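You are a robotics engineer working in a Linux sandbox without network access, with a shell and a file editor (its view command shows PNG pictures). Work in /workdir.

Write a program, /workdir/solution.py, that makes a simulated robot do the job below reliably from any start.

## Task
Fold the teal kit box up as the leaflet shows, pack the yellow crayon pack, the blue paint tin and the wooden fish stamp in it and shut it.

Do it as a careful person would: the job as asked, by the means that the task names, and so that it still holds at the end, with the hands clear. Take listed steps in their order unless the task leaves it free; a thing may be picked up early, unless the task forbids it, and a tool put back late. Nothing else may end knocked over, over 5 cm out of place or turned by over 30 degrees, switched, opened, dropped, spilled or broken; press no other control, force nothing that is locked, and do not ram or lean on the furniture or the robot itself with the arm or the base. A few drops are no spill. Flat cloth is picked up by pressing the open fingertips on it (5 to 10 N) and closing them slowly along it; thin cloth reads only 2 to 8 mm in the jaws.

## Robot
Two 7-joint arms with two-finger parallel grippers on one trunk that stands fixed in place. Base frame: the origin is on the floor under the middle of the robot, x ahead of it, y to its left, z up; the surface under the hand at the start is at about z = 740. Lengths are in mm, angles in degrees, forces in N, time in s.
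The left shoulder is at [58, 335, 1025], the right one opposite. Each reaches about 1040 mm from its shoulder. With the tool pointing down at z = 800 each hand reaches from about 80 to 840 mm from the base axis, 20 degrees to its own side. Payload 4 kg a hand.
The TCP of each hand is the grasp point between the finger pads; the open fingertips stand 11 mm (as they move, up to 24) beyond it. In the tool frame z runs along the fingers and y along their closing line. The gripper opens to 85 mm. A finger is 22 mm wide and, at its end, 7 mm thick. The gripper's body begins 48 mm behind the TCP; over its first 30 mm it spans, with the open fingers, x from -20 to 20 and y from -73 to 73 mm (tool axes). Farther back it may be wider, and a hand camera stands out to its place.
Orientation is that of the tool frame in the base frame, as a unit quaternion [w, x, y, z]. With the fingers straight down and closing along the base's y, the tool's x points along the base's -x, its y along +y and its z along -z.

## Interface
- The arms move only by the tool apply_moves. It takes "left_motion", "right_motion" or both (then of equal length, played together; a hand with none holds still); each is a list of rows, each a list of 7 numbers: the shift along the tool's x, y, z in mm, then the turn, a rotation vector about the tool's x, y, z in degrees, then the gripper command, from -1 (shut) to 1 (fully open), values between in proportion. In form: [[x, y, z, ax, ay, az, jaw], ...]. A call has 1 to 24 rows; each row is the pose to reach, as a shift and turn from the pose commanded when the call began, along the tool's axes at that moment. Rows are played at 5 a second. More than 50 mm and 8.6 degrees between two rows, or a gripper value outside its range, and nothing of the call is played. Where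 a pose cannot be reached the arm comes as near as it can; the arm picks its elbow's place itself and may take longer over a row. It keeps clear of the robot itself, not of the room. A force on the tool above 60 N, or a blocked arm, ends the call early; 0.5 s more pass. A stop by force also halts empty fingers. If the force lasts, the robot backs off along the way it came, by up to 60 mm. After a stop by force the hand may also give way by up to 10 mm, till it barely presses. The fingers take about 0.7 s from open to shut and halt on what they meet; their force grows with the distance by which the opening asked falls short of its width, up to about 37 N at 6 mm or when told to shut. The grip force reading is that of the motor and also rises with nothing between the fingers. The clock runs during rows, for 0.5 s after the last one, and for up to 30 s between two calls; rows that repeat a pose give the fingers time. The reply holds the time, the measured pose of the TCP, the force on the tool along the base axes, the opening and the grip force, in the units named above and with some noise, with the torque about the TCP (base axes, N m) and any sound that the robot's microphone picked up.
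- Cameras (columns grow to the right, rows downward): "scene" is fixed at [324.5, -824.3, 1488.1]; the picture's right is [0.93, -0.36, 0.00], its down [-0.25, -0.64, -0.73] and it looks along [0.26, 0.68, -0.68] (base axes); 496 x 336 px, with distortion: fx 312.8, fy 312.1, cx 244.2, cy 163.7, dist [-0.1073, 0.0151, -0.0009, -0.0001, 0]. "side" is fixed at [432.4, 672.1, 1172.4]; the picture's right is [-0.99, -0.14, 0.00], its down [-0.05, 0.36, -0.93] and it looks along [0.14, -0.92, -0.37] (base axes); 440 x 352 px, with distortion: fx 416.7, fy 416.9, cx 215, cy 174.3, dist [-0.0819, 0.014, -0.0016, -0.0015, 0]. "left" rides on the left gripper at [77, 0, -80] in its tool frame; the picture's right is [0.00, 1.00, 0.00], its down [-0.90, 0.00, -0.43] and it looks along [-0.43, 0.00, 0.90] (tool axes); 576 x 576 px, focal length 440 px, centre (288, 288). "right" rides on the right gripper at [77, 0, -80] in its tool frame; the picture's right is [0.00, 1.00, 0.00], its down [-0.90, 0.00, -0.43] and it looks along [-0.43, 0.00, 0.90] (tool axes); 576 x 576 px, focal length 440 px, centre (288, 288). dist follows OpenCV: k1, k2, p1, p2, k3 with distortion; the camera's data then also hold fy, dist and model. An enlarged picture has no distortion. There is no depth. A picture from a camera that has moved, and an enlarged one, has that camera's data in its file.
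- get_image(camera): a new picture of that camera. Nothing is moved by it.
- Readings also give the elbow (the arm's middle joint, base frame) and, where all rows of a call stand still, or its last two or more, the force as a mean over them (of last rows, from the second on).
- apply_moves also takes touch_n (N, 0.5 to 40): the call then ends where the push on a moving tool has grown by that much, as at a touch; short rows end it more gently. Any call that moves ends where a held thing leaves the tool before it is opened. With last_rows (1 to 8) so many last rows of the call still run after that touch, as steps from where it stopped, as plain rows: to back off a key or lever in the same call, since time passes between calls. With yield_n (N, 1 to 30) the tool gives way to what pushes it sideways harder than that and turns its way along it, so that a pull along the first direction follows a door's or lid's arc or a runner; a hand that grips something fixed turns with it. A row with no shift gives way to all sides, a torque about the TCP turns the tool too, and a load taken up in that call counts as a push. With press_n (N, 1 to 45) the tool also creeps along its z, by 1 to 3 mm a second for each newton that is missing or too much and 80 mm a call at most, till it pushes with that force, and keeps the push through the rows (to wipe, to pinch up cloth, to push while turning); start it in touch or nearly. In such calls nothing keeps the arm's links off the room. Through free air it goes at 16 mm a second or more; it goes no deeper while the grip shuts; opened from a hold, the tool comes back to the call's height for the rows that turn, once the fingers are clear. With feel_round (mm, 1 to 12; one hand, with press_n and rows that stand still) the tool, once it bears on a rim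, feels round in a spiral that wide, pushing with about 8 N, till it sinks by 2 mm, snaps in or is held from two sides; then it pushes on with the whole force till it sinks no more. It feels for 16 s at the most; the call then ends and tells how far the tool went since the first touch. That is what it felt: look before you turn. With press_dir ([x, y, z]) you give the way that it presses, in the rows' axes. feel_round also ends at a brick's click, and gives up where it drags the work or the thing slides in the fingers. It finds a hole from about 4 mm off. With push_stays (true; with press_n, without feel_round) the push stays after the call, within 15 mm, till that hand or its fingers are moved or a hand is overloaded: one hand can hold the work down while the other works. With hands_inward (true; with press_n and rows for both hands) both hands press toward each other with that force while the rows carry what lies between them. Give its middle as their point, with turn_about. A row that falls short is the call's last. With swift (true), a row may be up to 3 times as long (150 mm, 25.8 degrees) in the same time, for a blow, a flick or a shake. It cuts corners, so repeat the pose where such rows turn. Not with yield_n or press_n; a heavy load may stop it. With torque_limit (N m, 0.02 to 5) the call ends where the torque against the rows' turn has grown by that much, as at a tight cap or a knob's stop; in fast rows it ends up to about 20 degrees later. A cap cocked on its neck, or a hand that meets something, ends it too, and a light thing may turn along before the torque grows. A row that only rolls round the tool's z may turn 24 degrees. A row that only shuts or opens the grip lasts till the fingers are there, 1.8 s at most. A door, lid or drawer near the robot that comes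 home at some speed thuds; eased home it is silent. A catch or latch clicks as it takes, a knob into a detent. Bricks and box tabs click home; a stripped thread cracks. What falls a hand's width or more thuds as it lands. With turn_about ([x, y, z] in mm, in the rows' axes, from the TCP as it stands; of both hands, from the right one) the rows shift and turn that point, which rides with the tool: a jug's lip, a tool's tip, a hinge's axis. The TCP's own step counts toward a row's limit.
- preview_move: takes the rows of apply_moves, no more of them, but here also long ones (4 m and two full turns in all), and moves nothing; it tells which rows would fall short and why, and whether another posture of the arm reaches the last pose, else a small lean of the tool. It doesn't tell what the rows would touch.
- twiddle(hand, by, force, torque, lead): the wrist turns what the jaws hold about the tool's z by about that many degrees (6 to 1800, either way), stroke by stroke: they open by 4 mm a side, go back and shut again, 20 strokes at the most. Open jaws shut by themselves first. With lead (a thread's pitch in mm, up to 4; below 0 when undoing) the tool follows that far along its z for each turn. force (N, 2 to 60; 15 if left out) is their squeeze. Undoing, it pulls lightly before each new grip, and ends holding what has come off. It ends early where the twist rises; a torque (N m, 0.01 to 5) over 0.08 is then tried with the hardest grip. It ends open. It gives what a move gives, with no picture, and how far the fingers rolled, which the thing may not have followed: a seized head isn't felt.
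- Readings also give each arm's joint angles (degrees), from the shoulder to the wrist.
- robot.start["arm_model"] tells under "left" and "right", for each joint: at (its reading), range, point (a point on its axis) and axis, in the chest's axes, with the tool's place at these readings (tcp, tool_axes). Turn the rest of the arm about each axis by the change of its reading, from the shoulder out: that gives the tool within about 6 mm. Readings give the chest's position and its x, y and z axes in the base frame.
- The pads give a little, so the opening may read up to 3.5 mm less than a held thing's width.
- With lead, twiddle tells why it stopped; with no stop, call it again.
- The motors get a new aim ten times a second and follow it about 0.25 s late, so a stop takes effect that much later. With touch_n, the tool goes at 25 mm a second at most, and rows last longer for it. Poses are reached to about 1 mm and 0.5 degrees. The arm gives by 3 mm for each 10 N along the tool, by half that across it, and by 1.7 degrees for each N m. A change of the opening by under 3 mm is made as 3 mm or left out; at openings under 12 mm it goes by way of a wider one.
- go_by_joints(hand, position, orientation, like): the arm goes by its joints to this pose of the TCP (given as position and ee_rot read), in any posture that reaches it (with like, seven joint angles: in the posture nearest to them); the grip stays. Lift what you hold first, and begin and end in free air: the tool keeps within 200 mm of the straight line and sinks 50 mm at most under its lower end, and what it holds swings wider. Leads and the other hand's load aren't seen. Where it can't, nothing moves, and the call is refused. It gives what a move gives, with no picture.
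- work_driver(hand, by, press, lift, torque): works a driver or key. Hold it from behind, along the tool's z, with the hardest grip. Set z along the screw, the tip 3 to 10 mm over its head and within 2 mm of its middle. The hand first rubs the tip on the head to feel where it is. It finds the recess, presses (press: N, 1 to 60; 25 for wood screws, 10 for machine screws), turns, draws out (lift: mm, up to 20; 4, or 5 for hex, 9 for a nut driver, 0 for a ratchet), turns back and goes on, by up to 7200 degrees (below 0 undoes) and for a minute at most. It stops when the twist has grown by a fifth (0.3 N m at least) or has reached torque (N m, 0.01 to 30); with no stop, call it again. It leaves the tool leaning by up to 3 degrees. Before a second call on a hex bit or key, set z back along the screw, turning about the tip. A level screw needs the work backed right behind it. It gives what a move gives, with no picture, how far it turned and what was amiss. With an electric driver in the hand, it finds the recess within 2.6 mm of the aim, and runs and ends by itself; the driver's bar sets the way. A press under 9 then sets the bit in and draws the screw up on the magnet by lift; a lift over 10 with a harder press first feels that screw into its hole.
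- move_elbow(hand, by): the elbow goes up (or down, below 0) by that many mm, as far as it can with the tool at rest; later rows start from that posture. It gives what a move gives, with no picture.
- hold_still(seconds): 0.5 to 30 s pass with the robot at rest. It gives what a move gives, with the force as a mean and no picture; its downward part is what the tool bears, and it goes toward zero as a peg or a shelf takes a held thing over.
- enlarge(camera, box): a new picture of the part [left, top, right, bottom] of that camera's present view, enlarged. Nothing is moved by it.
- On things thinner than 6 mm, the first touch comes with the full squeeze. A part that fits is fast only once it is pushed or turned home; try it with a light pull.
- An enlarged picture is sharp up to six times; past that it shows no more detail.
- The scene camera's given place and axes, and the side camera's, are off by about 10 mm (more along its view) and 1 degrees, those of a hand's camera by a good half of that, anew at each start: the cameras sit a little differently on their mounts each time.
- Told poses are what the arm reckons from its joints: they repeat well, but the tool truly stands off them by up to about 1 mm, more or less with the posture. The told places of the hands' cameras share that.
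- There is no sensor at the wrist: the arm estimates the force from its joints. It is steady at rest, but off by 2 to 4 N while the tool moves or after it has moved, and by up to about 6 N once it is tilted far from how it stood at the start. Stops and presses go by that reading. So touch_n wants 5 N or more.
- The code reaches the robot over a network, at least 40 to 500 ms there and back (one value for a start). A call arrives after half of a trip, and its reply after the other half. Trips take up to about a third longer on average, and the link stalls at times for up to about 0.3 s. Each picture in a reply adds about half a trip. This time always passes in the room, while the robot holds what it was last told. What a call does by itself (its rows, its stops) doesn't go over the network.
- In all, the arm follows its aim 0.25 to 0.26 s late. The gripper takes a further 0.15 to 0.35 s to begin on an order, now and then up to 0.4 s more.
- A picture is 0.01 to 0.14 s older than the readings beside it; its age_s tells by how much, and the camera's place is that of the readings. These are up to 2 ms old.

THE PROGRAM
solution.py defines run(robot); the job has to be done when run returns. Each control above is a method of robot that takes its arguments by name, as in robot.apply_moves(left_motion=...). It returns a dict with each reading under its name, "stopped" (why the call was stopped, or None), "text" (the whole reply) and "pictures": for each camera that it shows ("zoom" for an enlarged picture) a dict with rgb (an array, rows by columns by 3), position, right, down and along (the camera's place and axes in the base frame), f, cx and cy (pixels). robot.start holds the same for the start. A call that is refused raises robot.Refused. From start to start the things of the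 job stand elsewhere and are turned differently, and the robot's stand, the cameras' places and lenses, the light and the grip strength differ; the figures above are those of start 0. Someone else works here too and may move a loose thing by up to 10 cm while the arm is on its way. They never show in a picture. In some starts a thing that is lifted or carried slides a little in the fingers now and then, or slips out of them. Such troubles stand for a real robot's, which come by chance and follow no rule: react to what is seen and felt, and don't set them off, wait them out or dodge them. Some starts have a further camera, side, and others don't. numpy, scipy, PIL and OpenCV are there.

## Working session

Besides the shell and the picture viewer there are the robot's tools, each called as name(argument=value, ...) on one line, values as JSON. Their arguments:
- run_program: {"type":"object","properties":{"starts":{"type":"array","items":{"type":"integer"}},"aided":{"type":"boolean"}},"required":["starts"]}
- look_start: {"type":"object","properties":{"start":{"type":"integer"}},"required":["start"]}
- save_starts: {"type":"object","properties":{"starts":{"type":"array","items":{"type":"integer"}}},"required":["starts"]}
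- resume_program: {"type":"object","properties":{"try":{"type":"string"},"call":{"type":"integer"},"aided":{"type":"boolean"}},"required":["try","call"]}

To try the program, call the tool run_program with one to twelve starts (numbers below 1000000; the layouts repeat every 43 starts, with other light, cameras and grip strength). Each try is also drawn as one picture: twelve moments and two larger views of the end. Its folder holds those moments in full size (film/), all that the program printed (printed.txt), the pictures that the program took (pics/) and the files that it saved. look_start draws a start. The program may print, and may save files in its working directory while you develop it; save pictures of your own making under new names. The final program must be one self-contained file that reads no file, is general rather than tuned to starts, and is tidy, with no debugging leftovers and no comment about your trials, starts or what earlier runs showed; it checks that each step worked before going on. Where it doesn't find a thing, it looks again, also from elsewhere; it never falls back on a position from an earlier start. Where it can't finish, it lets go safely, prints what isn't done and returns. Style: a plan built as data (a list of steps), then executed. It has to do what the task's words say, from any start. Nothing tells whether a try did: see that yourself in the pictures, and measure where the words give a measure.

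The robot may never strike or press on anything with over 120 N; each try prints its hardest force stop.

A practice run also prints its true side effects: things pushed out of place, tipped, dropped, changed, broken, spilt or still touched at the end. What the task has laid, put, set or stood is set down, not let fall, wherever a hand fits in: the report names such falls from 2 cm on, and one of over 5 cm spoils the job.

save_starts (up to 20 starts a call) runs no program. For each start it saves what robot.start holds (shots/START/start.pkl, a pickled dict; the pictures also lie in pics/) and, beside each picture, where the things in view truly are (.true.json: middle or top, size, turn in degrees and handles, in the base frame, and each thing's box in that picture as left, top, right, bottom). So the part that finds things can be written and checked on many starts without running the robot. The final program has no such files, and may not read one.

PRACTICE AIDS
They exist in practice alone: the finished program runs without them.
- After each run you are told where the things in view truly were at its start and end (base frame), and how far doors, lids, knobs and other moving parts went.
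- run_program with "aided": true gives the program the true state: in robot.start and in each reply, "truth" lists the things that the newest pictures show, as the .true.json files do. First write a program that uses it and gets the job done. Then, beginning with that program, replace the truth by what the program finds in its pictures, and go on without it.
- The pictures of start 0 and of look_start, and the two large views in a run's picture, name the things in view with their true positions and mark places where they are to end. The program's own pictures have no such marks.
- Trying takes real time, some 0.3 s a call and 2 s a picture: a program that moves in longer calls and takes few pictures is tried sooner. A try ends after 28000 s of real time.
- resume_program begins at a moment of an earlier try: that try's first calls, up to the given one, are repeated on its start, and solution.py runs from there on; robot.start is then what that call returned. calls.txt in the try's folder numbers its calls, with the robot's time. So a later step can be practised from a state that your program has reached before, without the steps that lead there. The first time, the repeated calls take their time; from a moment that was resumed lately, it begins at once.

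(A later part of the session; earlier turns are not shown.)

run_program(starts=[4,5,17,21,26,30,38,40], aided=true)

```text
start 4: the program ran to its end; ended at 589 s after 256 calls; force stops 0; side effects: none; picture: runs/058_start4/film.png
truly, at the start (base frame, mm): teal kit box middle [514.0, -53.0, 741.0], turned 168.0 degrees; yellow crayon pack middle [606.0, 248.0, 757.0], turned -99.0 degrees; teal kit box inside top [514.0, -55.0, 743.0], turned 168.0 degrees; blue paint tin middle [522.0, 261.0, 757.0], turned -99.0 degrees; wooden fish stamp middle [440.0, 273.0, 758.0], turned -99.0 degrees; goods board middle [522.0, 261.0, 744.0], turned -99.0 degrees; teal kit box right side middle [399.0, -29.0, 741.0], turned to 0.0 degrees (shut 90.0, open 0.0); teal kit box back wall middle [489.0, -174.0, 741.0], turned to -0.0 degrees (shut 90.0, open 0.0); teal kit box right back ear middle [374.0, -149.0, 741.0], turned to 0.0 degrees (shut 90.0, open 0.0); teal kit box front wall middle [540.0, 68.0, 741.0], turned to -0.0 degrees (shut 90.0, open 0.0); teal kit box right front ear middle [424.0, 91.0, 741.0], turned to -0.0 degrees (shut 90.0, open 0.0); teal kit box left side middle [630.0, -77.0, 741.0], turned to 0.0 degrees (shut 90.0, open 0.0); teal kit box left back ear middle [605.0, -197.0, 741.0], turned to 0.0 degrees (shut 90.0, open 0.0); teal kit box inner wall middle [552.0, 126.0, 741.0], turned to -0.0 degrees (shut 90.0, open 0.0); teal kit box wall top middle [546.0, 97.0, 741.0], turned to -0.0 degrees (shut 90.0, open 0.0); teal kit box lid middle [465.0, -289.0, 741.0], turned to 0.0 degrees (shut 90.0, open 0.0)
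truly, at the end (base frame, mm): teal kit box middle [483.0, -116.0, 741.0], turned 179.0 degrees; yellow crayon pack middle [606.0, 248.0, 757.0], turned -99.0 degrees; teal kit box inside top [483.0, -118.0, 743.0], turned 179.0 degrees; blue paint tin middle [522.0, 261.0, 757.0], turned -99.0 degrees; wooden fish stamp middle [440.0, 273.0, 758.0], turned -99.0 degrees; teal kit box left front ear middle [548.0, -25.0, 769.0], turned to 92.4 degrees (shut 90.0, open 0.0); teal kit box right front ear middle [423.0, -24.0, 768.0], turned to 94.1 degrees (shut 90.0, open 0.0); teal kit box inner wall middle [486.0, 65.0, 751.0], turned to 3.4 degrees (shut 90.0, open 0.0); goods board middle [522.0, 261.0, 744.0], turned -99.0 degrees; teal kit box right side middle [392.0, -114.0, 768.0], turned to 90.8 degrees (shut 90.0, open 0.0); teal kit box left side middle [575.0, -118.0, 768.0], turned to 88.3 degrees (shut 90.0, open 0.0); teal kit box front wall middle [485.0, 7.0, 742.0], turned to 0.6 degrees (shut 90.0, open 0.0); teal kit box wall top middle [486.0, 37.0, 743.0], turned to 13.1 degrees (shut 90.0, open 0.0); teal kit box left back ear middle [544.0, -210.0, 769.0], turned to 91.5 degrees (shut 90.0, open 0.0); teal kit box right back ear middle [419.0, -206.0, 768.0], turned to 93.6 degrees (shut 90.0, open 0.0); teal kit box back wall middle [481.0, -239.0, 742.0], turned to 0.0 degrees (shut 90.0, open 0.0)
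truly, parts that move: teal kit box right side turns from 90 (shut) to 0 (open) degrees: 0 at the start, 0 to 158.3 on the way, 90.8 at the end; teal kit box back wall turns from 90 (shut) to 0 (open) degrees: -0 at the start, -0 to 0.2 on the way, 0 at the end; teal kit box right back ear turns from 90 (shut) to 0 (open) degrees: 0 at the start, -69.4 to 162 on the way, 93.6 at the end; teal kit box front wall turns from 90 (shut) to 0 (open) degrees: -0 at the start, -0.1 to 1 on the way, 0.6 at the end; teal kit box right front ear turns from 90 (shut) to 0 (open) degrees: -0 at the start, -69.5 to 161.8 on the way, 94.1 at the end; teal kit box left side turns from 90 (shut) to 0 (open) degrees: 0 at the start, 0 to 155.2 on the way, 88.3 at the end; teal kit box left back ear turns from 90 (shut) to 0 (open) degrees: 0 at the start, -59 to 159.5 on the way, 91.5 at the end; teal kit box inner wall turns from 90 (shut) to 0 (open) degrees: -0 at the start, -0.3 to 3.4 on the way, 3.4 at the end
    [154] 375 lock_front:899>raise_front:853  l:[  1.6 189.    9. ] F[-1.2  0.2 -1. ] g30 h2=2 h1=12 box[-0.5 -1.3] 0.1 TEXT['stopped in row 4 (left hand): the held thing left the tool; the commanded pose is now the measured one']
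roll the front wall in and lock its tabs: the move was stopped: stopped in row 4 (left hand): the held thing left the tool; the commanded pose is now the measured one
    [178] 423 lock_front:899>raise_front:853  l:[  0.8 190.5   8.8] F[-1.3  1.1 -0.2] g30 h2=2 h1=11 box[-0.9  0.5] 0.2 TEXT['stopped in row 4 (left hand): the held thing left the tool; the commanded pose is now the measured one']
roll the front wall in and lock its tabs: the move was stopped: stopped in row 4 (left hand): the held thing left the tool; the commanded pose is now the measured one
    [202] 476 lock_front:899>raise_front:853  l:[  0.8 190.3   8.4] F[-0.8 -0.   0.6] g30 h2=2 h1=11 box[-0.8 -0.3] 0.2 TEXT['stopped in row 4 (left hand): the held thing left the tool; the commanded pose is now the measured one']
roll the front wall in and lock its tabs: the move was stopped: stopped in row 4 (left hand): the held thing left the tool; the commanded pose is now the measured one
    [226] 526 lock_front:899>raise_front:853  l:[  2.3 190.1   9.1] F[ 0.1  1.1 -0.9] g30 h2=2 h1=11 box[-0.7 -0.1] 0.3 TEXT['stopped in row 4 (left hand): the held thing left the tool; the commanded pose is now the measured one']
roll the front wall in and lock its tabs: the move was stopped: stopped in row 4 (left hand): the held thing left the tool; the commanded pose is now the measured one
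    [250] 577 lock_front:899>raise_front:853  l:[  0.8 190.3  11.3] F[-0.8  0.7 -0.4] g30 h2=3 h1=13 box[-0.9  0.6] 0.3 TEXT['stopped in row 5 (left hand): the held thing left the tool; the commanded pose is now the measured one']
roll the front wall in and lock its tabs: the move was stopped: stopped in row 5 (left hand): the held thing left the tool; the commanded pose is now the measured one
[256] t=588 roll the front wall in and lock its tabs x5 FAILED

start 5: the program ran to its end; ended at 880 s after 349 calls; force stops 0; side effects: none; picture: runs/058_start5/film.png
truly, at the start (base frame, mm): teal kit box middle [561.0, -47.0, 741.0], turned 172.0 degrees; yellow crayon pack middle [605.0, 264.0, 757.0], turned -86.0 degrees; teal kit box inside top [561.0, -49.0, 743.0], turned 172.0 degrees; blue paint tin middle [520.0, 258.0, 757.0], turned -86.0 degrees; wooden fish stamp middle [437.0, 252.0, 758.0], turned -86.0 degrees; teal kit box back wall middle [544.0, -169.0, 741.0], turned to -0.0 degrees (shut 90.0, open 0.0); teal kit box right back ear middle [427.0, -152.0, 741.0], turned to 0.0 degrees (shut 90.0, open 0.0); teal kit box right side middle [444.0, -31.0, 741.0], turned to 0.0 degrees (shut 90.0, open 0.0); teal kit box left back ear middle [661.0, -185.0, 741.0], turned to 0.0 degrees (shut 90.0, open 0.0); teal kit box lid middle [528.0, -286.0, 741.0], turned to 0.0 degrees (shut 90.0, open 0.0); teal kit box left side middle [678.0, -63.0, 741.0], turned to 0.0 degrees (shut 90.0, open 0.0); goods board middle [520.0, 258.0, 744.0], turned -86.0 degrees; teal kit box right lid wing middle [421.0, -275.0, 741.0], turned to 0.0 degrees (shut 90.0, open 0.0); teal kit box front wall middle [578.0, 75.0, 741.0], turned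 to -0.0 degrees (shut 90.0, open 0.0); teal kit box left lid wing middle [634.0, -305.0, 741.0], turned to 0.0 degrees (shut 90.0, open 0.0); teal kit box right front ear middle [461.0, 90.0, 741.0], turned to -0.0 degrees (shut 90.0, open 0.0)
truly, at the end (base frame, mm): teal kit box middle [489.0, -108.0, 741.0], turned 179.0 degrees; yellow crayon pack middle [462.0, -83.0, 752.0], turned 178.0 degrees; teal kit box inside top [489.0, -110.0, 743.0], turned 179.0 degrees; blue paint tin middle [488.0, -159.0, 752.0], turned 178.0 degrees; wooden fish stamp middle [544.0, -87.0, 753.0], turned -91.0 degrees; teal kit box wall top middle [491.0, -15.0, 795.0], turned to 81.0 degrees (shut 90.0, open 0.0); teal kit box lid middle [489.0, -115.0, 794.0], turned to 92.2 degrees (shut 90.0, open 0.0); teal kit box lid flap middle [491.0, -23.0, 772.0], turned to 87.6 degrees (shut 90.0, open 0.0); teal kit box inner wall middle [491.0, -19.0, 769.0], turned to 98.1 degrees (shut 90.0, open 0.0); teal kit box front wall middle [491.0, -12.0, 768.0], turned to 89.5 degrees (shut 90.0, open 0.0); teal kit box right front ear middle [429.0, -14.0, 768.0], turned to 89.6 degrees (shut 90.0, open 0.0); teal kit box left front ear middle [553.0, -16.0, 768.0], turned to 89.6 degrees (shut 90.0, open 0.0); goods board middle [520.0, 259.0, 744.0], turned -86.0 degrees; teal kit box left lid wing middle [575.0, -113.0, 774.0], turned to 93.3 degrees (shut 90.0, open 0.0); teal kit box right lid wing middle [401.0, -110.0, 773.0], turned to 88.8 degrees (shut 90.0, open 0.0); teal kit box right side middle [397.0, -106.0, 768.0], turned to 89.7 degrees (shut 90.0, open 0.0)
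truly, parts that move: teal kit box back wall turns from 90 (shut) to 0 (open) degrees: -0 at the start, -0.1 to 90.5 on the way, 89.2 at the end; teal kit box right back ear turns from 90 (shut) to 0 (open) degrees: 0 at the start, -67 to 161.8 on the way, 93.2 at the end; teal kit box right side turns from 90 (shut) to 0 (open) degrees: 0 at the start, 0 to 157.6 on the way, 89.7 at the end; teal kit box left back ear turns from 90 (shut) to 0 (open) degrees: 0 at the start, -58.2 to 160.1 on the way, 91.7 at the end; teal kit box lid turns from 90 (shut) to 0 (open) degrees: 0 at the start, -4.6 to 92.2 on the way, 92.2 at the end; teal kit box left side turns from 90 (shut) to 0 (open) degrees: 0 at the start, 0 to 155 on the way, 89.5 at the end; teal kit box right lid wing turns from 90 (shut) to 0 (open) degrees: 0 at the start, 0 to 161.4 on the way, 88.8 at the end; teal kit box front wall turns from 90 (shut) to 0 (open) degrees: -0 at the start, -0 to 90.6 on the way, 89.5 at the end
ALL DONE

start 17: the program ran to its end; ended at 986 s after 426 calls; force stops 0; side effects: none; picture: runs/058_start17/film.png
truly, at the start (base frame, mm): teal kit box middle [530.0, -95.0, 741.0], turned -168.0 degrees; yellow crayon pack middle [611.0, 230.0, 757.0], turned -86.0 degrees; teal kit box inside top [531.0, -96.0, 743.0], turned -168.0 degrees; blue paint tin middle [526.0, 225.0, 757.0], turned -86.0 degrees; wooden fish stamp middle [443.0, 219.0, 758.0], turned -86.0 degrees; goods board middle [526.0, 225.0, 744.0], turned -86.0 degrees; teal kit box right side middle [414.0, -118.0, 741.0], turned to 0.0 degrees (shut 90.0, open 0.0); teal kit box right front ear middle [390.0, 2.0, 741.0], turned to -0.0 degrees (shut 90.0, open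 0.0); teal kit box inner wall middle [494.0, 84.0, 741.0], turned to -0.0 degrees (shut 90.0, open 0.0); teal kit box right back ear middle [439.0, -238.0, 741.0], turned to 0.0 degrees (shut 90.0, open 0.0); teal kit box front wall middle [506.0, 26.0, 741.0], turned to -0.0 degrees (shut 90.0, open 0.0); teal kit box back wall middle [555.0, -216.0, 741.0], turned to -0.0 degrees (shut 90.0, open 0.0); teal kit box wall top middle [500.0, 55.0, 741.0], turned to -0.0 degrees (shut 90.0, open 0.0); teal kit box left side middle [646.0, -71.0, 741.0], turned to 0.0 degrees (shut 90.0, open 0.0); teal kit box left front ear middle [621.0, 49.0, 741.0], turned to -0.0 degrees (shut 90.0, open 0.0); teal kit box left back ear middle [670.0, -191.0, 741.0], turned to 0.0 degrees (shut 90.0, open 0.0)
truly, at the end (base frame, mm): teal kit box middle [497.0, -108.0, 741.0], turned -179.0 degrees; yellow crayon pack middle [470.0, -87.0, 752.0], turned -180.0 degrees; teal kit box inside top [497.0, -110.0, 743.0], turned -179.0 degrees; blue paint tin middle [503.0, -162.0, 752.0], turned -179.0 degrees; wooden fish stamp middle [553.0, -86.0, 753.0], turned -88.0 degrees; teal kit box wall top middle [496.0, -15.0, 795.0], turned to 81.8 degrees (shut 90.0, open 0.0); teal kit box lid middle [498.0, -115.0, 794.0], turned to 92.7 degrees (shut 90.0, open 0.0); teal kit box lid flap middle [496.0, -23.0, 771.0], turned to 87.1 degrees (shut 90.0, open 0.0); goods board middle [526.0, 224.0, 744.0], turned -86.0 degrees; teal kit box inner wall middle [496.0, -18.0, 769.0], turned to 97.3 degrees (shut 90.0, open 0.0); teal kit box front wall middle [496.0, -11.0, 768.0], turned to 89.5 degrees (shut 90.0, open 0.0); teal kit box left front ear middle [558.0, -14.0, 768.0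], turned to 89.6 degrees (shut 90.0, open 0.0); teal kit box right front ear middle [433.0, -16.0, 768.0], turned to 89.6 degrees (shut 90.0, open 0.0); teal kit box left lid wing middle [584.0, -110.0, 773.0], turned to 92.3 degrees (shut 90.0, open 0.0); teal kit box right lid wing middle [410.0, -113.0, 773.0], turned to 90.1 degrees (shut 90.0, open 0.0); teal kit box left side middle [589.0, -106.0, 768.0], turned to 89.5 degrees (shut 90.0, open 0.0)
truly, parts that move: teal kit box right side turns from 90 (shut) to 0 (open) degrees: 0 at the start, 0 to 158.4 on the way, 90.1 at the end; teal kit box right front ear turns from 90 (shut) to 0 (open) degrees: -0 at the start, -69.9 to 161.7 on the way, 89.6 at the end; teal kit box inner wall turns from 90 (shut) to 0 (open) degrees: -0 at the start, -0 to 107.2 on the way, 97.3 at the end; teal kit box right back ear turns from 90 (shut) to 0 (open) degrees: 0 at the start, -69.9 to 160.8 on the way, 90.8 at the end; teal kit box front wall turns from 90 (shut) to 0 (open) degrees: -0 at the start, -0.1 to 90.6 on the way, 89.5 at the end; teal kit box back wall turns from 90 (shut) to 0 (open) degrees: -0 at the start, -0.1 to 90.5 on the way, 87.8 at the end; teal kit box wall top turns from 90 (shut) to 0 (open) degrees: -0 at the start, -0 to 97.8 on the way, 81.8 at the end; teal kit box left side turns from 90 (shut) to 0 (open) degrees: 0 at the start, 0 to 152.5 on the way, 89.5 at the end
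    [154] 327 lock_front:899>raise_front:853  l:[  0.5 189.1  10.1] F[0.8 0.4 0.1] g30 h2=6 h1=10 box[-0.5 -0.8] -0.7 TEXT['stopped in row 4 (left hand): the held thing left the tool; the commanded pose is now the measured one']
roll the front wall in and lock its tabs: the move was stopped: stopped in row 4 (left hand): the held thing left the tool; the commanded pose is now the measured one
[196] t=411 roll the front wall in and lock its tabs x2 ok 
[284] t=595 fold the lid's wings and flap up x2 ok 
    [420] 965 shut:1087  r:[-162.  -137.1  199.2] F[-2.6 -0.3 -1.1] g0  box[-2.7  5.3] 89.4 TEXT['right hand out of reach, approached as far as the arm can: row 7 (row 7: joint 6, 7 at its end (1 is at the shoulder); short by 16.0 mm and 2.0 degrees)']
shut the lid: a hand cannot reach its place
[426] t=986 shut the lid x2 ok 
ALL DONE

start 21: the program ran to its end; ended at 1055 s after 428 calls; force stops 0; side effects: none; picture: runs/058_start21/film.png
truly, at the start (base frame, mm): teal kit box middle [617.0, -91.0, 741.0], turned 175.0 degrees; yellow crayon pack middle [693.0, 243.0, 757.0], turned -89.0 degrees; teal kit box inside top [617.0, -92.0, 743.0], turned 175.0 degrees; blue paint tin middle [608.0, 242.0, 757.0], turned -89.0 degrees; wooden fish stamp middle [525.0, 241.0, 758.0], turned -89.0 degrees; teal kit box right side middle [499.0, -81.0, 741.0], turned to 0.0 degrees (shut 90.0, open 0.0); teal kit box right back ear middle [489.0, -203.0, 741.0], turned to 0.0 degrees (shut 90.0, open 0.0); teal kit box back wall middle [607.0, -214.0, 741.0], turned to -0.0 degrees (shut 90.0, open 0.0); teal kit box right front ear middle [510.0, 41.0, 741.0], turned to -0.0 degrees (shut 90.0, open 0.0); teal kit box front wall middle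 [627.0, 32.0, 741.0], turned to -0.0 degrees (shut 90.0, open 0.0); teal kit box wall top middle [630.0, 62.0, 741.0], turned to -0.0 degrees (shut 90.0, open 0.0); teal kit box left side middle [735.0, -101.0, 741.0], turned to 0.0 degrees (shut 90.0, open 0.0); goods board middle [608.0, 242.0, 744.0], turned -89.0 degrees; teal kit box right lid wing middle [489.0, -326.0, 741.0], turned to 0.0 degrees (shut 90.0, open 0.0); teal kit box left back ear middle [724.0, -223.0, 741.0], turned to 0.0 degrees (shut 90.0, open 0.0); teal kit box inner wall middle [632.0, 91.0, 741.0], turned to -0.0 degrees (shut 90.0, open 0.0)
truly, at the end (base frame, mm): teal kit box middle [523.0, -112.0, 741.0], turned 178.0 degrees; yellow crayon pack middle [505.0, -88.0, 752.0], turned 178.0 degrees; teal kit box inside top [523.0, -114.0, 743.0], turned 178.0 degrees; blue paint tin middle [534.0, -164.0, 752.0], turned 178.0 degrees; wooden fish stamp middle [580.0, -93.0, 753.0], turned -92.0 degrees; teal kit box wall top middle [526.0, -19.0, 795.0], turned to 82.1 degrees (shut 90.0, open 0.0); teal kit box lid middle [522.0, -119.0, 794.0], turned to 92.6 degrees (shut 90.0, open 0.0); teal kit box lid flap middle [526.0, -27.0, 771.0], turned to 87.2 degrees (shut 90.0, open 0.0); teal kit box inner wall middle [526.0, -23.0, 769.0], turned to 97.0 degrees (shut 90.0, open 0.0); teal kit box front wall middle [526.0, -15.0, 768.0], turned to 89.5 degrees (shut 90.0, open 0.0); teal kit box right front ear middle [464.0, -16.0, 768.0], turned to 89.6 degrees (shut 90.0, open 0.0); teal kit box left front ear middle [589.0, -21.0, 768.0], turned to 89.6 degrees (shut 90.0, open 0.0); teal kit box right lid wing middle [435.0, -112.0, 773.0], turned to 89.6 degrees (shut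 90.0, open 0.0); teal kit box left lid wing middle [608.0, -119.0, 773.0], turned to 93.8 degrees (shut 90.0, open 0.0); teal kit box right side middle [431.0, -109.0, 768.0], turned to 89.6 degrees (shut 90.0, open 0.0); teal kit box left side middle [614.0, -116.0, 768.0], turned to 89.5 degrees (shut 90.0, open 0.0)
truly, parts that move: teal kit box right side turns from 90 (shut) to 0 (open) degrees: 0 at the start, 0 to 157 on the way, 89.6 at the end; teal kit box right back ear turns from 90 (shut) to 0 (open) degrees: 0 at the start, -65.3 to 160.5 on the way, 92.5 at the end; teal kit box back wall turns from 90 (shut) to 0 (open) degrees: -0 at the start, -0.1 to 90.5 on the way, 90 at the end; teal kit box right front ear turns from 90 (shut) to 0 (open) degrees: -0 at the start, -65.3 to 161.4 on the way, 89.6 at the end; teal kit box front wall turns from 90 (shut) to 0 (open) degrees: -0 at the start, -0.1 to 90.6 on the way, 89.5 at the end; teal kit box wall top turns from 90 (shut) to 0 (open) degrees: -0 at the start, -0 to 97.8 on the way, 82.1 at the end; teal kit box left side turns from 90 (shut) to 0 (open) degrees: 0 at the start, 0 to 151.1 on the way, 89.5 at the end; teal kit box right lid wing turns from 90 (shut) to 0 (open) degrees: 0 at the start, 0 to 161.3 on the way, 89.6 at the end
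    [159] 373 lock_front:899>raise_front:853  l:[  0.7 189.3   7.1] F[-1.2  0.5 -1.6] g30 h1=9 h2=5 box[-0.1 -0.9] 0.5 TEXT['stopped in row 4 (left hand): the held thing left the tool; the commanded pose is now the measured one']
roll the front wall in and lock its tabs: the move was stopped: stopped in row 4 (left hand): the held thing left the tool; the commanded pose is now the measured one
    [183] 421 lock_front:899>raise_front:853  l:[  1.1 190.4   5.3] F[-0.   0.9 -2.3] g30 h1=8 h2=4 box[ 0.2 -0.5] -0.5 TEXT['stopped in row 3 (left hand): the held thing left the tool; the commanded pose is now the measured one']
roll the front wall in and lock its tabs: the move was stopped: stopped in row 3 (left hand): the held thing left the tool; the commanded pose is now the measured one
    [207] 470 lock_front:899>raise_front:853  l:[  1.  190.2   9.5] F[-0.4  1.1 -2.6] g30 h1=10 h2=5 box[0.3 0.2] -0.4 TEXT['stopped in row 4 (left hand): the held thing left the tool; the commanded pose is now the measured one']
roll the front wall in and lock its tabs: the move was stopped: stopped in row 4 (left hand): the held thing left the tool; the commanded pose is now the measured one
[250] t=563 roll the front wall in and lock its tabs x4 ok 
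ALL DONE

start 26: the program ran to its end; ended at 1027 s after 388 calls; force stops 2, the hardest at 60 N; side effects: none; picture: runs/058_start26/film.png
truly, at the start (base frame, mm): teal kit box middle [570.0, -91.0, 741.0], turned -176.0 degrees; yellow crayon pack middle [620.0, 196.0, 757.0], turned -98.0 degrees; teal kit box inside top [570.0, -93.0, 743.0], turned -176.0 degrees; blue paint tin middle [536.0, 208.0, 757.0], turned -98.0 degrees; wooden fish stamp middle [454.0, 219.0, 758.0], turned -98.0 degrees; goods board middle [536.0, 208.0, 744.0], turned -98.0 degrees; teal kit box right side middle [452.0, -99.0, 741.0], turned to 0.0 degrees (shut 90.0, open 0.0); teal kit box right back ear middle [460.0, -222.0, 741.0], turned to 0.0 degrees (shut 90.0, open 0.0); teal kit box right front ear middle [444.0, 23.0, 741.0], turned to -0.0 degrees (shut 90.0, open 0.0); teal kit box back wall middle [578.0, -214.0, 741.0], turned to -0.0 degrees (shut 90.0, open 0.0); teal kit box front wall middle [561.0, 32.0, 741.0], turned to -0.0 degrees (shut 90.0, open 0.0); teal kit box inner wall middle [557.0, 91.0, 741.0], turned to -0.0 degrees (shut 90.0, open 0.0); teal kit box wall top middle [559.0, 61.0, 741.0], turned to -0.0 degrees (shut 90.0, open 0.0); teal kit box right lid wing middle [478.0, -343.0, 741.0], turned to 0.0 degrees (shut 90.0, open 0.0); teal kit box left side middle [687.0, -84.0, 741.0], turned to 0.0 degrees (shut 90.0, open 0.0); teal kit box lid middle [586.0, -332.0, 741.0], turned to 0.0 degrees (shut 90.0, open 0.0)
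truly, at the end (base frame, mm): teal kit box middle [490.0, -109.0, 741.0], turned 179.0 degrees; yellow crayon pack middle [464.0, -84.0, 752.0], turned 178.0 degrees; teal kit box inside top [490.0, -110.0, 743.0], turned 179.0 degrees; blue paint tin middle [492.0, -159.0, 752.0], turned 178.0 degrees; wooden fish stamp middle [546.0, -86.0, 753.0], turned -91.0 degrees; teal kit box wall top middle [493.0, -15.0, 795.0], turned to 81.6 degrees (shut 90.0, open 0.0); teal kit box lid middle [490.0, -116.0, 794.0], turned to 92.5 degrees (shut 90.0, open 0.0); teal kit box lid flap middle [493.0, -23.0, 771.0], turned to 87.3 degrees (shut 90.0, open 0.0); teal kit box inner wall middle [493.0, -19.0, 769.0], turned to 97.6 degrees (shut 90.0, open 0.0); teal kit box front wall middle [493.0, -12.0, 768.0], turned to 89.5 degrees (shut 90.0, open 0.0); goods board middle [536.0, 208.0, 744.0], turned -98.0 degrees; teal kit box left front ear middle [555.0, -17.0, 768.0], turned to 89.6 degrees (shut 90.0, open 0.0); teal kit box right front ear middle [431.0, -14.0, 767.0], turned to 89.6 degrees (shut 90.0, open 0.0); teal kit box left lid wing middle [576.0, -114.0, 773.0], turned to 92.6 degrees (shut 90.0, open 0.0); teal kit box right lid wing middle [403.0, -110.0, 773.0], turned to 89.6 degrees (shut 90.0, open 0.0); teal kit box right side middle [399.0, -106.0, 768.0], turned to 91.1 degrees (shut 90.0, open 0.0)
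truly, parts that move: teal kit box right side turns from 90 (shut) to 0 (open) degrees: 0 at the start, 0 to 159.1 on the way, 91.1 at the end; teal kit box right back ear turns from 90 (shut) to 0 (open) degrees: 0 at the start, -72.2 to 160.7 on the way, 93 at the end; teal kit box right front ear turns from 90 (shut) to 0 (open) degrees: -0 at the start, -72.2 to 160.2 on the way, 89.6 at the end; teal kit box back wall turns from 90 (shut) to 0 (open) degrees: -0 at the start, -0.1 to 90.5 on the way, 90 at the end; teal kit box front wall turns from 90 (shut) to 0 (open) degrees: -0 at the start, -0 to 90.6 on the way, 89.5 at the end; teal kit box inner wall turns from 90 (shut) to 0 (open) degrees: -0 at the start, -1 to 108.1 on the way, 97.6 at the end; teal kit box wall top turns from 90 (shut) to 0 (open) degrees: -0 at the start, -0.1 to 97.9 on the way, 81.6 at the end; teal kit box right lid wing turns from 90 (shut) to 0 (open) degrees: 0 at the start, 0 to 163.2 on the way, 89.6 at the end
    [27] 66 fold:781>bend:764>pry:748  r:[-152.3    0.4    0.8] F[0.2 1.1 1.3] g0  box[ 5.3 -1.6] 0.1 TEXT['stopped in row 3 (left hand): the force on the tool passed its limit at 60 N (the readings are from after the stop); the commanded pose is now the measured 
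fold the near side up: the move was stopped: stopped in row 3 (left hand): the force on the tool passed its limit at 60 N (the readings are from after the stop); the commanded pose is now the measured one
    [48] 111 fold:781>bend:764>pry:754  r:[-148.7   -0.1   19.6] F[ 1.1  0.8 -1. ] g0 nS=3 box[ 3. -1.] 0.7 TEXT['stopped in row 11 (left hand): the force on the tool passed its limit at 60 N (the readings are from after the stop); the commanded pose is now the me
fold the near side up: the move was stopped: stopped in row 11 (left hand): the force on the tool passed its limit at 60 N (the readings are from after the stop); the commanded pose is now the measured one
[79] t=183 fold the near side up x3 ok 
ALL DONE

start 30: the program ran to its end; ended at 1002 s after 371 calls; force stops 0; side effects: none; picture: runs/058_start30/film.png
truly, at the start (base frame, mm): teal kit box middle [555.0, -52.0, 741.0], turned 171.0 degrees; yellow crayon pack middle [640.0, 258.0, 757.0], turned -90.0 degrees; teal kit box inside top [555.0, -53.0, 743.0], turned 171.0 degrees; blue paint tin middle [555.0, 258.0, 757.0], turned -90.0 degrees; wooden fish stamp middle [472.0, 258.0, 758.0], turned -90.0 degrees; teal kit box right side middle [439.0, -32.0, 741.0], turned to 0.0 degrees (shut 90.0, open 0.0); teal kit box right back ear middle [419.0, -153.0, 741.0], turned to 0.0 degrees (shut 90.0, open 0.0); teal kit box back wall middle [535.0, -173.0, 741.0], turned to -0.0 degrees (shut 90.0, open 0.0); teal kit box right front ear middle [459.0, 88.0, 741.0], turned to -0.0 degrees (shut 90.0, open 0.0); teal kit box front wall middle [575.0, 70.0, 741.0], turned to -0.0 degrees (shut 90.0, open 0.0); teal kit box right lid wing middle [409.0, -276.0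, 741.0], turned to 0.0 degrees (shut 90.0, open 0.0); goods board middle [555.0, 258.0, 744.0], turned -90.0 degrees; teal kit box left side middle [672.0, -71.0, 741.0], turned to 0.0 degrees (shut 90.0, open 0.0); teal kit box wall top middle [580.0, 99.0, 741.0], turned to -0.0 degrees (shut 90.0, open 0.0); teal kit box lid middle [516.0, -290.0, 741.0], turned to 0.0 degrees (shut 90.0, open 0.0); teal kit box left back ear middle [652.0, -192.0, 741.0], turned to 0.0 degrees (shut 90.0, open 0.0)
truly, at the end (base frame, mm): teal kit box middle [521.0, -112.0, 741.0], turned 178.0 degrees; yellow crayon pack middle [500.0, -87.0, 752.0], turned 178.0 degrees; teal kit box inside top [521.0, -114.0, 743.0], turned 178.0 degrees; blue paint tin middle [510.0, -164.0, 752.0], turned 176.0 degrees; wooden fish stamp middle [575.0, -93.0, 753.0], turned -92.0 degrees; teal kit box wall top middle [525.0, -19.0, 795.0], turned to 80.7 degrees (shut 90.0, open 0.0); teal kit box lid middle [521.0, -119.0, 793.0], turned to 93.5 degrees (shut 90.0, open 0.0); teal kit box inner wall middle [525.0, -22.0, 769.0], turned to 98.4 degrees (shut 90.0, open 0.0); teal kit box lid flap middle [524.0, -27.0, 769.0], turned to 86.4 degrees (shut 90.0, open 0.0); teal kit box front wall middle [525.0, -15.0, 768.0], turned to 89.5 degrees (shut 90.0, open 0.0); teal kit box right front ear middle [463.0, -17.0, 768.0], turned to 89.6 degrees (shut 90.0, open 0.0); teal kit box left front ear middle [587.0, -21.0, 768.0], turned to 89.6 degrees (shut 90.0, open 0.0); goods board middle [555.0, 259.0, 744.0], turned -90.0 degrees; teal kit box right lid wing middle [434.0, -113.0, 772.0], turned to 90.0 degrees (shut 90.0, open 0.0); teal kit box left lid wing middle [607.0, -119.0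, 772.0], turned to 92.4 degrees (shut 90.0, open 0.0); teal kit box right side middle [430.0, -109.0, 768.0], turned to 90.3 degrees (shut 90.0, open 0.0)
truly, parts that move: teal kit box right side turns from 90 (shut) to 0 (open) degrees: 0 at the start, 0 to 157.8 on the way, 90.3 at the end; teal kit box right back ear turns from 90 (shut) to 0 (open) degrees: 0 at the start, -68.1 to 162.8 on the way, 94 at the end; teal kit box back wall turns from 90 (shut) to 0 (open) degrees: -0 at the start, -0.1 to 90.5 on the way, 88.4 at the end; teal kit box right front ear turns from 90 (shut) to 0 (open) degrees: -0 at the start, -68.1 to 162 on the way, 89.6 at the end; teal kit box front wall turns from 90 (shut) to 0 (open) degrees: -0 at the start, -0.1 to 90.6 on the way, 89.5 at the end; teal kit box right lid wing turns from 90 (shut) to 0 (open) degrees: 0 at the start, -0.2 to 161.9 on the way, 90 at the end; teal kit box left side turns from 90 (shut) to 0 (open) degrees: 0 at the start, 0 to 151.2 on the way, 89.6 at the end; teal kit box wall top turns from 90 (shut) to 0 (open) degrees: -0 at the start, -0 to 98 on the way, 80.7 at the end
pack the paint tin: the fingers did not shut on its sides
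[320] t=779 pack the paint tin x2 ok 
ALL DONE

start 38: the program ran to its end; ended at 922 s after 381 calls; force stops 0; side effects: none; picture: runs/058_start38/film.png
truly, at the start (base frame, mm): teal kit box middle [492.0, -101.0, 741.0], turned -164.0 degrees; yellow crayon pack middle [598.0, 219.0, 757.0], turned -98.0 degrees; teal kit box inside top [493.0, -103.0, 743.0], turned -164.0 degrees; blue paint tin middle [514.0, 231.0, 757.0], turned -98.0 degrees; wooden fish stamp middle [432.0, 243.0, 758.0], turned -98.0 degrees; teal kit box right front ear middle [345.0, -17.0, 741.0], turned to -0.0 degrees (shut 90.0, open 0.0); teal kit box right side middle [379.0, -135.0, 741.0], turned to 0.0 degrees (shut 90.0, open 0.0); teal kit box front wall middle [458.0, 17.0, 741.0], turned to -0.0 degrees (shut 90.0, open 0.0); teal kit box wall top middle [449.0, 46.0, 741.0], turned to -0.0 degrees (shut 90.0, open 0.0); teal kit box inner wall middle [441.0, 74.0, 741.0], turned to 0.0 degrees (shut 90.0, open 0.0); goods board middle [514.0, 231.0, 744.0], turned -98.0 degrees; teal kit box right back ear middle [414.0, -252.0, 741.0], turned to 0.0 degrees (shut 90.0, open 0.0); teal kit box left front ear middle [571.0, 49.0, 741.0], turned to -0.0 degrees (shut 90.0, open 0.0); teal kit box left side middle [606.0, -68.0, 741.0], turned to 0.0 degrees (shut 90.0, open 0.0); teal kit box back wall middle [527.0, -220.0, 741.0], turned to -0.0 degrees (shut 90.0, open 0.0); teal kit box left back ear middle [640.0, -186.0, 741.0], turned to 0.0 degrees (shut 90.0, open 0.0)
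truly, at the end (base frame, mm): teal kit box middle [494.0, -107.0, 741.0], turned -179.0 degrees; yellow crayon pack middle [469.0, -85.0, 752.0], turned -180.0 degrees; teal kit box inside top [494.0, -109.0, 743.0], turned -179.0 degrees; blue paint tin middle [499.0, -158.0, 752.0], turned -179.0 degrees; wooden fish stamp middle [547.0, -83.0, 753.0], turned -88.0 degrees; teal kit box wall top middle [493.0, -14.0, 795.0], turned to 80.8 degrees (shut 90.0, open 0.0); teal kit box lid middle [494.0, -114.0, 794.0], turned to 92.5 degrees (shut 90.0, open 0.0); teal kit box lid flap middle [493.0, -22.0, 771.0], turned to 87.3 degrees (shut 90.0, open 0.0); teal kit box inner wall middle [493.0, -18.0, 769.0], turned to 98.4 degrees (shut 90.0, open 0.0); goods board middle [514.0, 230.0, 744.0], turned -98.0 degrees; teal kit box front wall middle [493.0, -11.0, 768.0], turned to 89.5 degrees (shut 90.0, open 0.0); teal kit box left front ear middle [555.0, -13.0, 768.0], turned to 89.6 degrees (shut 90.0, open 0.0); teal kit box right front ear middle [431.0, -15.0, 768.0], turned to 89.6 degrees (shut 90.0, open 0.0); teal kit box left lid wing middle [580.0, -110.0, 773.0], turned to 92.4 degrees (shut 90.0, open 0.0); teal kit box right lid wing middle [407.0, -112.0, 773.0], turned to 89.5 degrees (shut 90.0, open 0.0); teal kit box left side middle [586.0, -106.0, 768.0], turned to 89.5 degrees (shut 90.0, open 0.0)
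truly, parts that move: teal kit box right front ear turns from 90 (shut) to 0 (open) degrees: -0 at the start, -69.6 to 162.2 on the way, 89.6 at the end; teal kit box right side turns from 90 (shut) to 0 (open) degrees: 0 at the start, 0 to 158.3 on the way, 89.9 at the end; teal kit box front wall turns from 90 (shut) to 0 (open) degrees: -0 at the start, -0 to 90.6 on the way, 89.5 at the end; teal kit box wall top turns from 90 (shut) to 0 (open) degrees: -0 at the start, -0 to 97.8 on the way, 80.8 at the end; teal kit box inner wall turns from 90 (shut) to 0 (open) degrees: 0 at the start, 0 to 105.5 on the way, 98.4 at the end; teal kit box right back ear turns from 90 (shut) to 0 (open) degrees: 0 at the start, -69.6 to 159.1 on the way, 91.2 at the end; teal kit box left front ear turns from 90 (shut) to 0 (open) degrees: -0 at the start, -46.9 to 160 on the way, 89.6 at the end; teal kit box left side turns from 90 (shut) to 0 (open) degrees: 0 at the start, 0 to 151.8 on the way, 89.5 at the end
[263] t=575 fold the lid's wings and flap up x2 ok 
ALL DONE

start 40: the program ran to its end; ended at 851 s after 353 calls; force stops 0; side effects: none; picture: runs/058_start40/film.png
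truly, at the start (base frame, mm): teal kit box middle [524.0, -39.0, 741.0], turned -175.0 degrees; yellow crayon pack middle [647.0, 269.0, 757.0], turned -89.0 degrees; teal kit box inside top [524.0, -41.0, 743.0], turned -175.0 degrees; blue paint tin middle [562.0, 267.0, 757.0], turned -89.0 degrees; wooden fish stamp middle [479.0, 265.0, 758.0], turned -89.0 degrees; teal kit box right side middle [406.0, -49.0, 741.0], turned to -0.0 degrees (shut 90.0, open 0.0); teal kit box right back ear middle [417.0, -172.0, 741.0], turned to 0.0 degrees (shut 90.0, open 0.0); teal kit box right front ear middle [395.0, 73.0, 741.0], turned to -0.0 degrees (shut 90.0, open 0.0); goods board middle [562.0, 267.0, 744.0], turned -89.0 degrees; teal kit box back wall middle [535.0, -162.0, 741.0], turned to -0.0 degrees (shut 90.0, open 0.0); teal kit box front wall middle [513.0, 84.0, 741.0], turned to -0.0 degrees (shut 90.0, open 0.0); teal kit box wall top middle [510.0, 114.0, 741.0], turned to -0.0 degrees (shut 90.0, open 0.0); teal kit box inner wall middle [507.0, 143.0, 741.0], turned to -0.0 degrees (shut 90.0, open 0.0); teal kit box right lid wing middle [439.0, -292.0, 741.0], turned to 0.0 degrees (shut 90.0, open 0.0); teal kit box left side middle [642.0, -28.0, 741.0], turned to 0.0 degrees (shut 90.0, open 0.0); teal kit box lid middle [546.0, -279.0, 741.0], turned to 0.0 degrees (shut 90.0, open 0.0)
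truly, at the end (base frame, mm): teal kit box middle [522.0, -109.0, 741.0], turned 180.0 degrees; yellow crayon pack middle [501.0, -84.0, 752.0], turned 179.0 degrees; teal kit box inside top [522.0, -111.0, 743.0], turned 180.0 degrees; blue paint tin middle [522.0, -161.0, 752.0], turned 180.0 degrees; wooden fish stamp middle [575.0, -86.0, 753.0], turned -89.0 degrees; teal kit box wall top middle [522.0, -16.0, 795.0], turned to 81.3 degrees (shut 90.0, open 0.0); teal kit box lid middle [521.0, -116.0, 792.0], turned to 93.6 degrees (shut 90.0, open 0.0); teal kit box inner wall middle [522.0, -20.0, 769.0], turned to 97.8 degrees (shut 90.0, open 0.0); teal kit box lid flap middle [522.0, -24.0, 768.0], turned to 86.3 degrees (shut 90.0, open 0.0); teal kit box front wall middle [522.0, -13.0, 768.0], turned to 89.5 degrees (shut 90.0, open 0.0); teal kit box right front ear middle [460.0, -16.0, 768.0], turned to 89.6 degrees (shut 90.0, open 0.0); teal kit box left front ear middle [584.0, -16.0, 768.0], turned to 89.6 degrees (shut 90.0, open 0.0); teal kit box right lid wing middle [434.0, -113.0, 771.0], turned to 89.8 degrees (shut 90.0, open 0.0); teal kit box left lid wing middle [608.0, -114.0, 771.0], turned to 92.7 degrees (shut 90.0, open 0.0); goods board middle [562.0, 268.0, 744.0], turned -89.0 degrees; teal kit box right side middle [430.0, -109.0, 768.0], turned to 89.6 degrees (shut 90.0, open 0.0)
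truly, parts that move: teal kit box right side turns from 90 (shut) to 0 (open) degrees: -0 at the start, -0 to 157.9 on the way, 89.6 at the end; teal kit box right back ear turns from 90 (shut) to 0 (open) degrees: 0 at the start, -68.1 to 162.7 on the way, 93.4 at the end; teal kit box right front ear turns from 90 (shut) to 0 (open) degrees: -0 at the start, -68.2 to 161.4 on the way, 89.6 at the end; teal kit box back wall turns from 90 (shut) to 0 (open) degrees: -0 at the start, -0.1 to 90.5 on the way, 88.1 at the end; teal kit box front wall turns from 90 (shut) to 0 (open) degrees: -0 at the start, -0.1 to 90.6 on the way, 89.5 at the end; teal kit box wall top turns from 90 (shut) to 0 (open) degrees: -0 at the start, -0 to 97.8 on the way, 81.3 at the end; teal kit box inner wall turns from 90 (shut) to 0 (open) degrees: -0 at the start, -0 to 108.7 on the way, 97.8 at the end; teal kit box right lid wing turns from 90 (shut) to 0 (open) degrees: 0 at the start, -0.1 to 161.5 on the way, 89.8 at the end
ALL DONE
```

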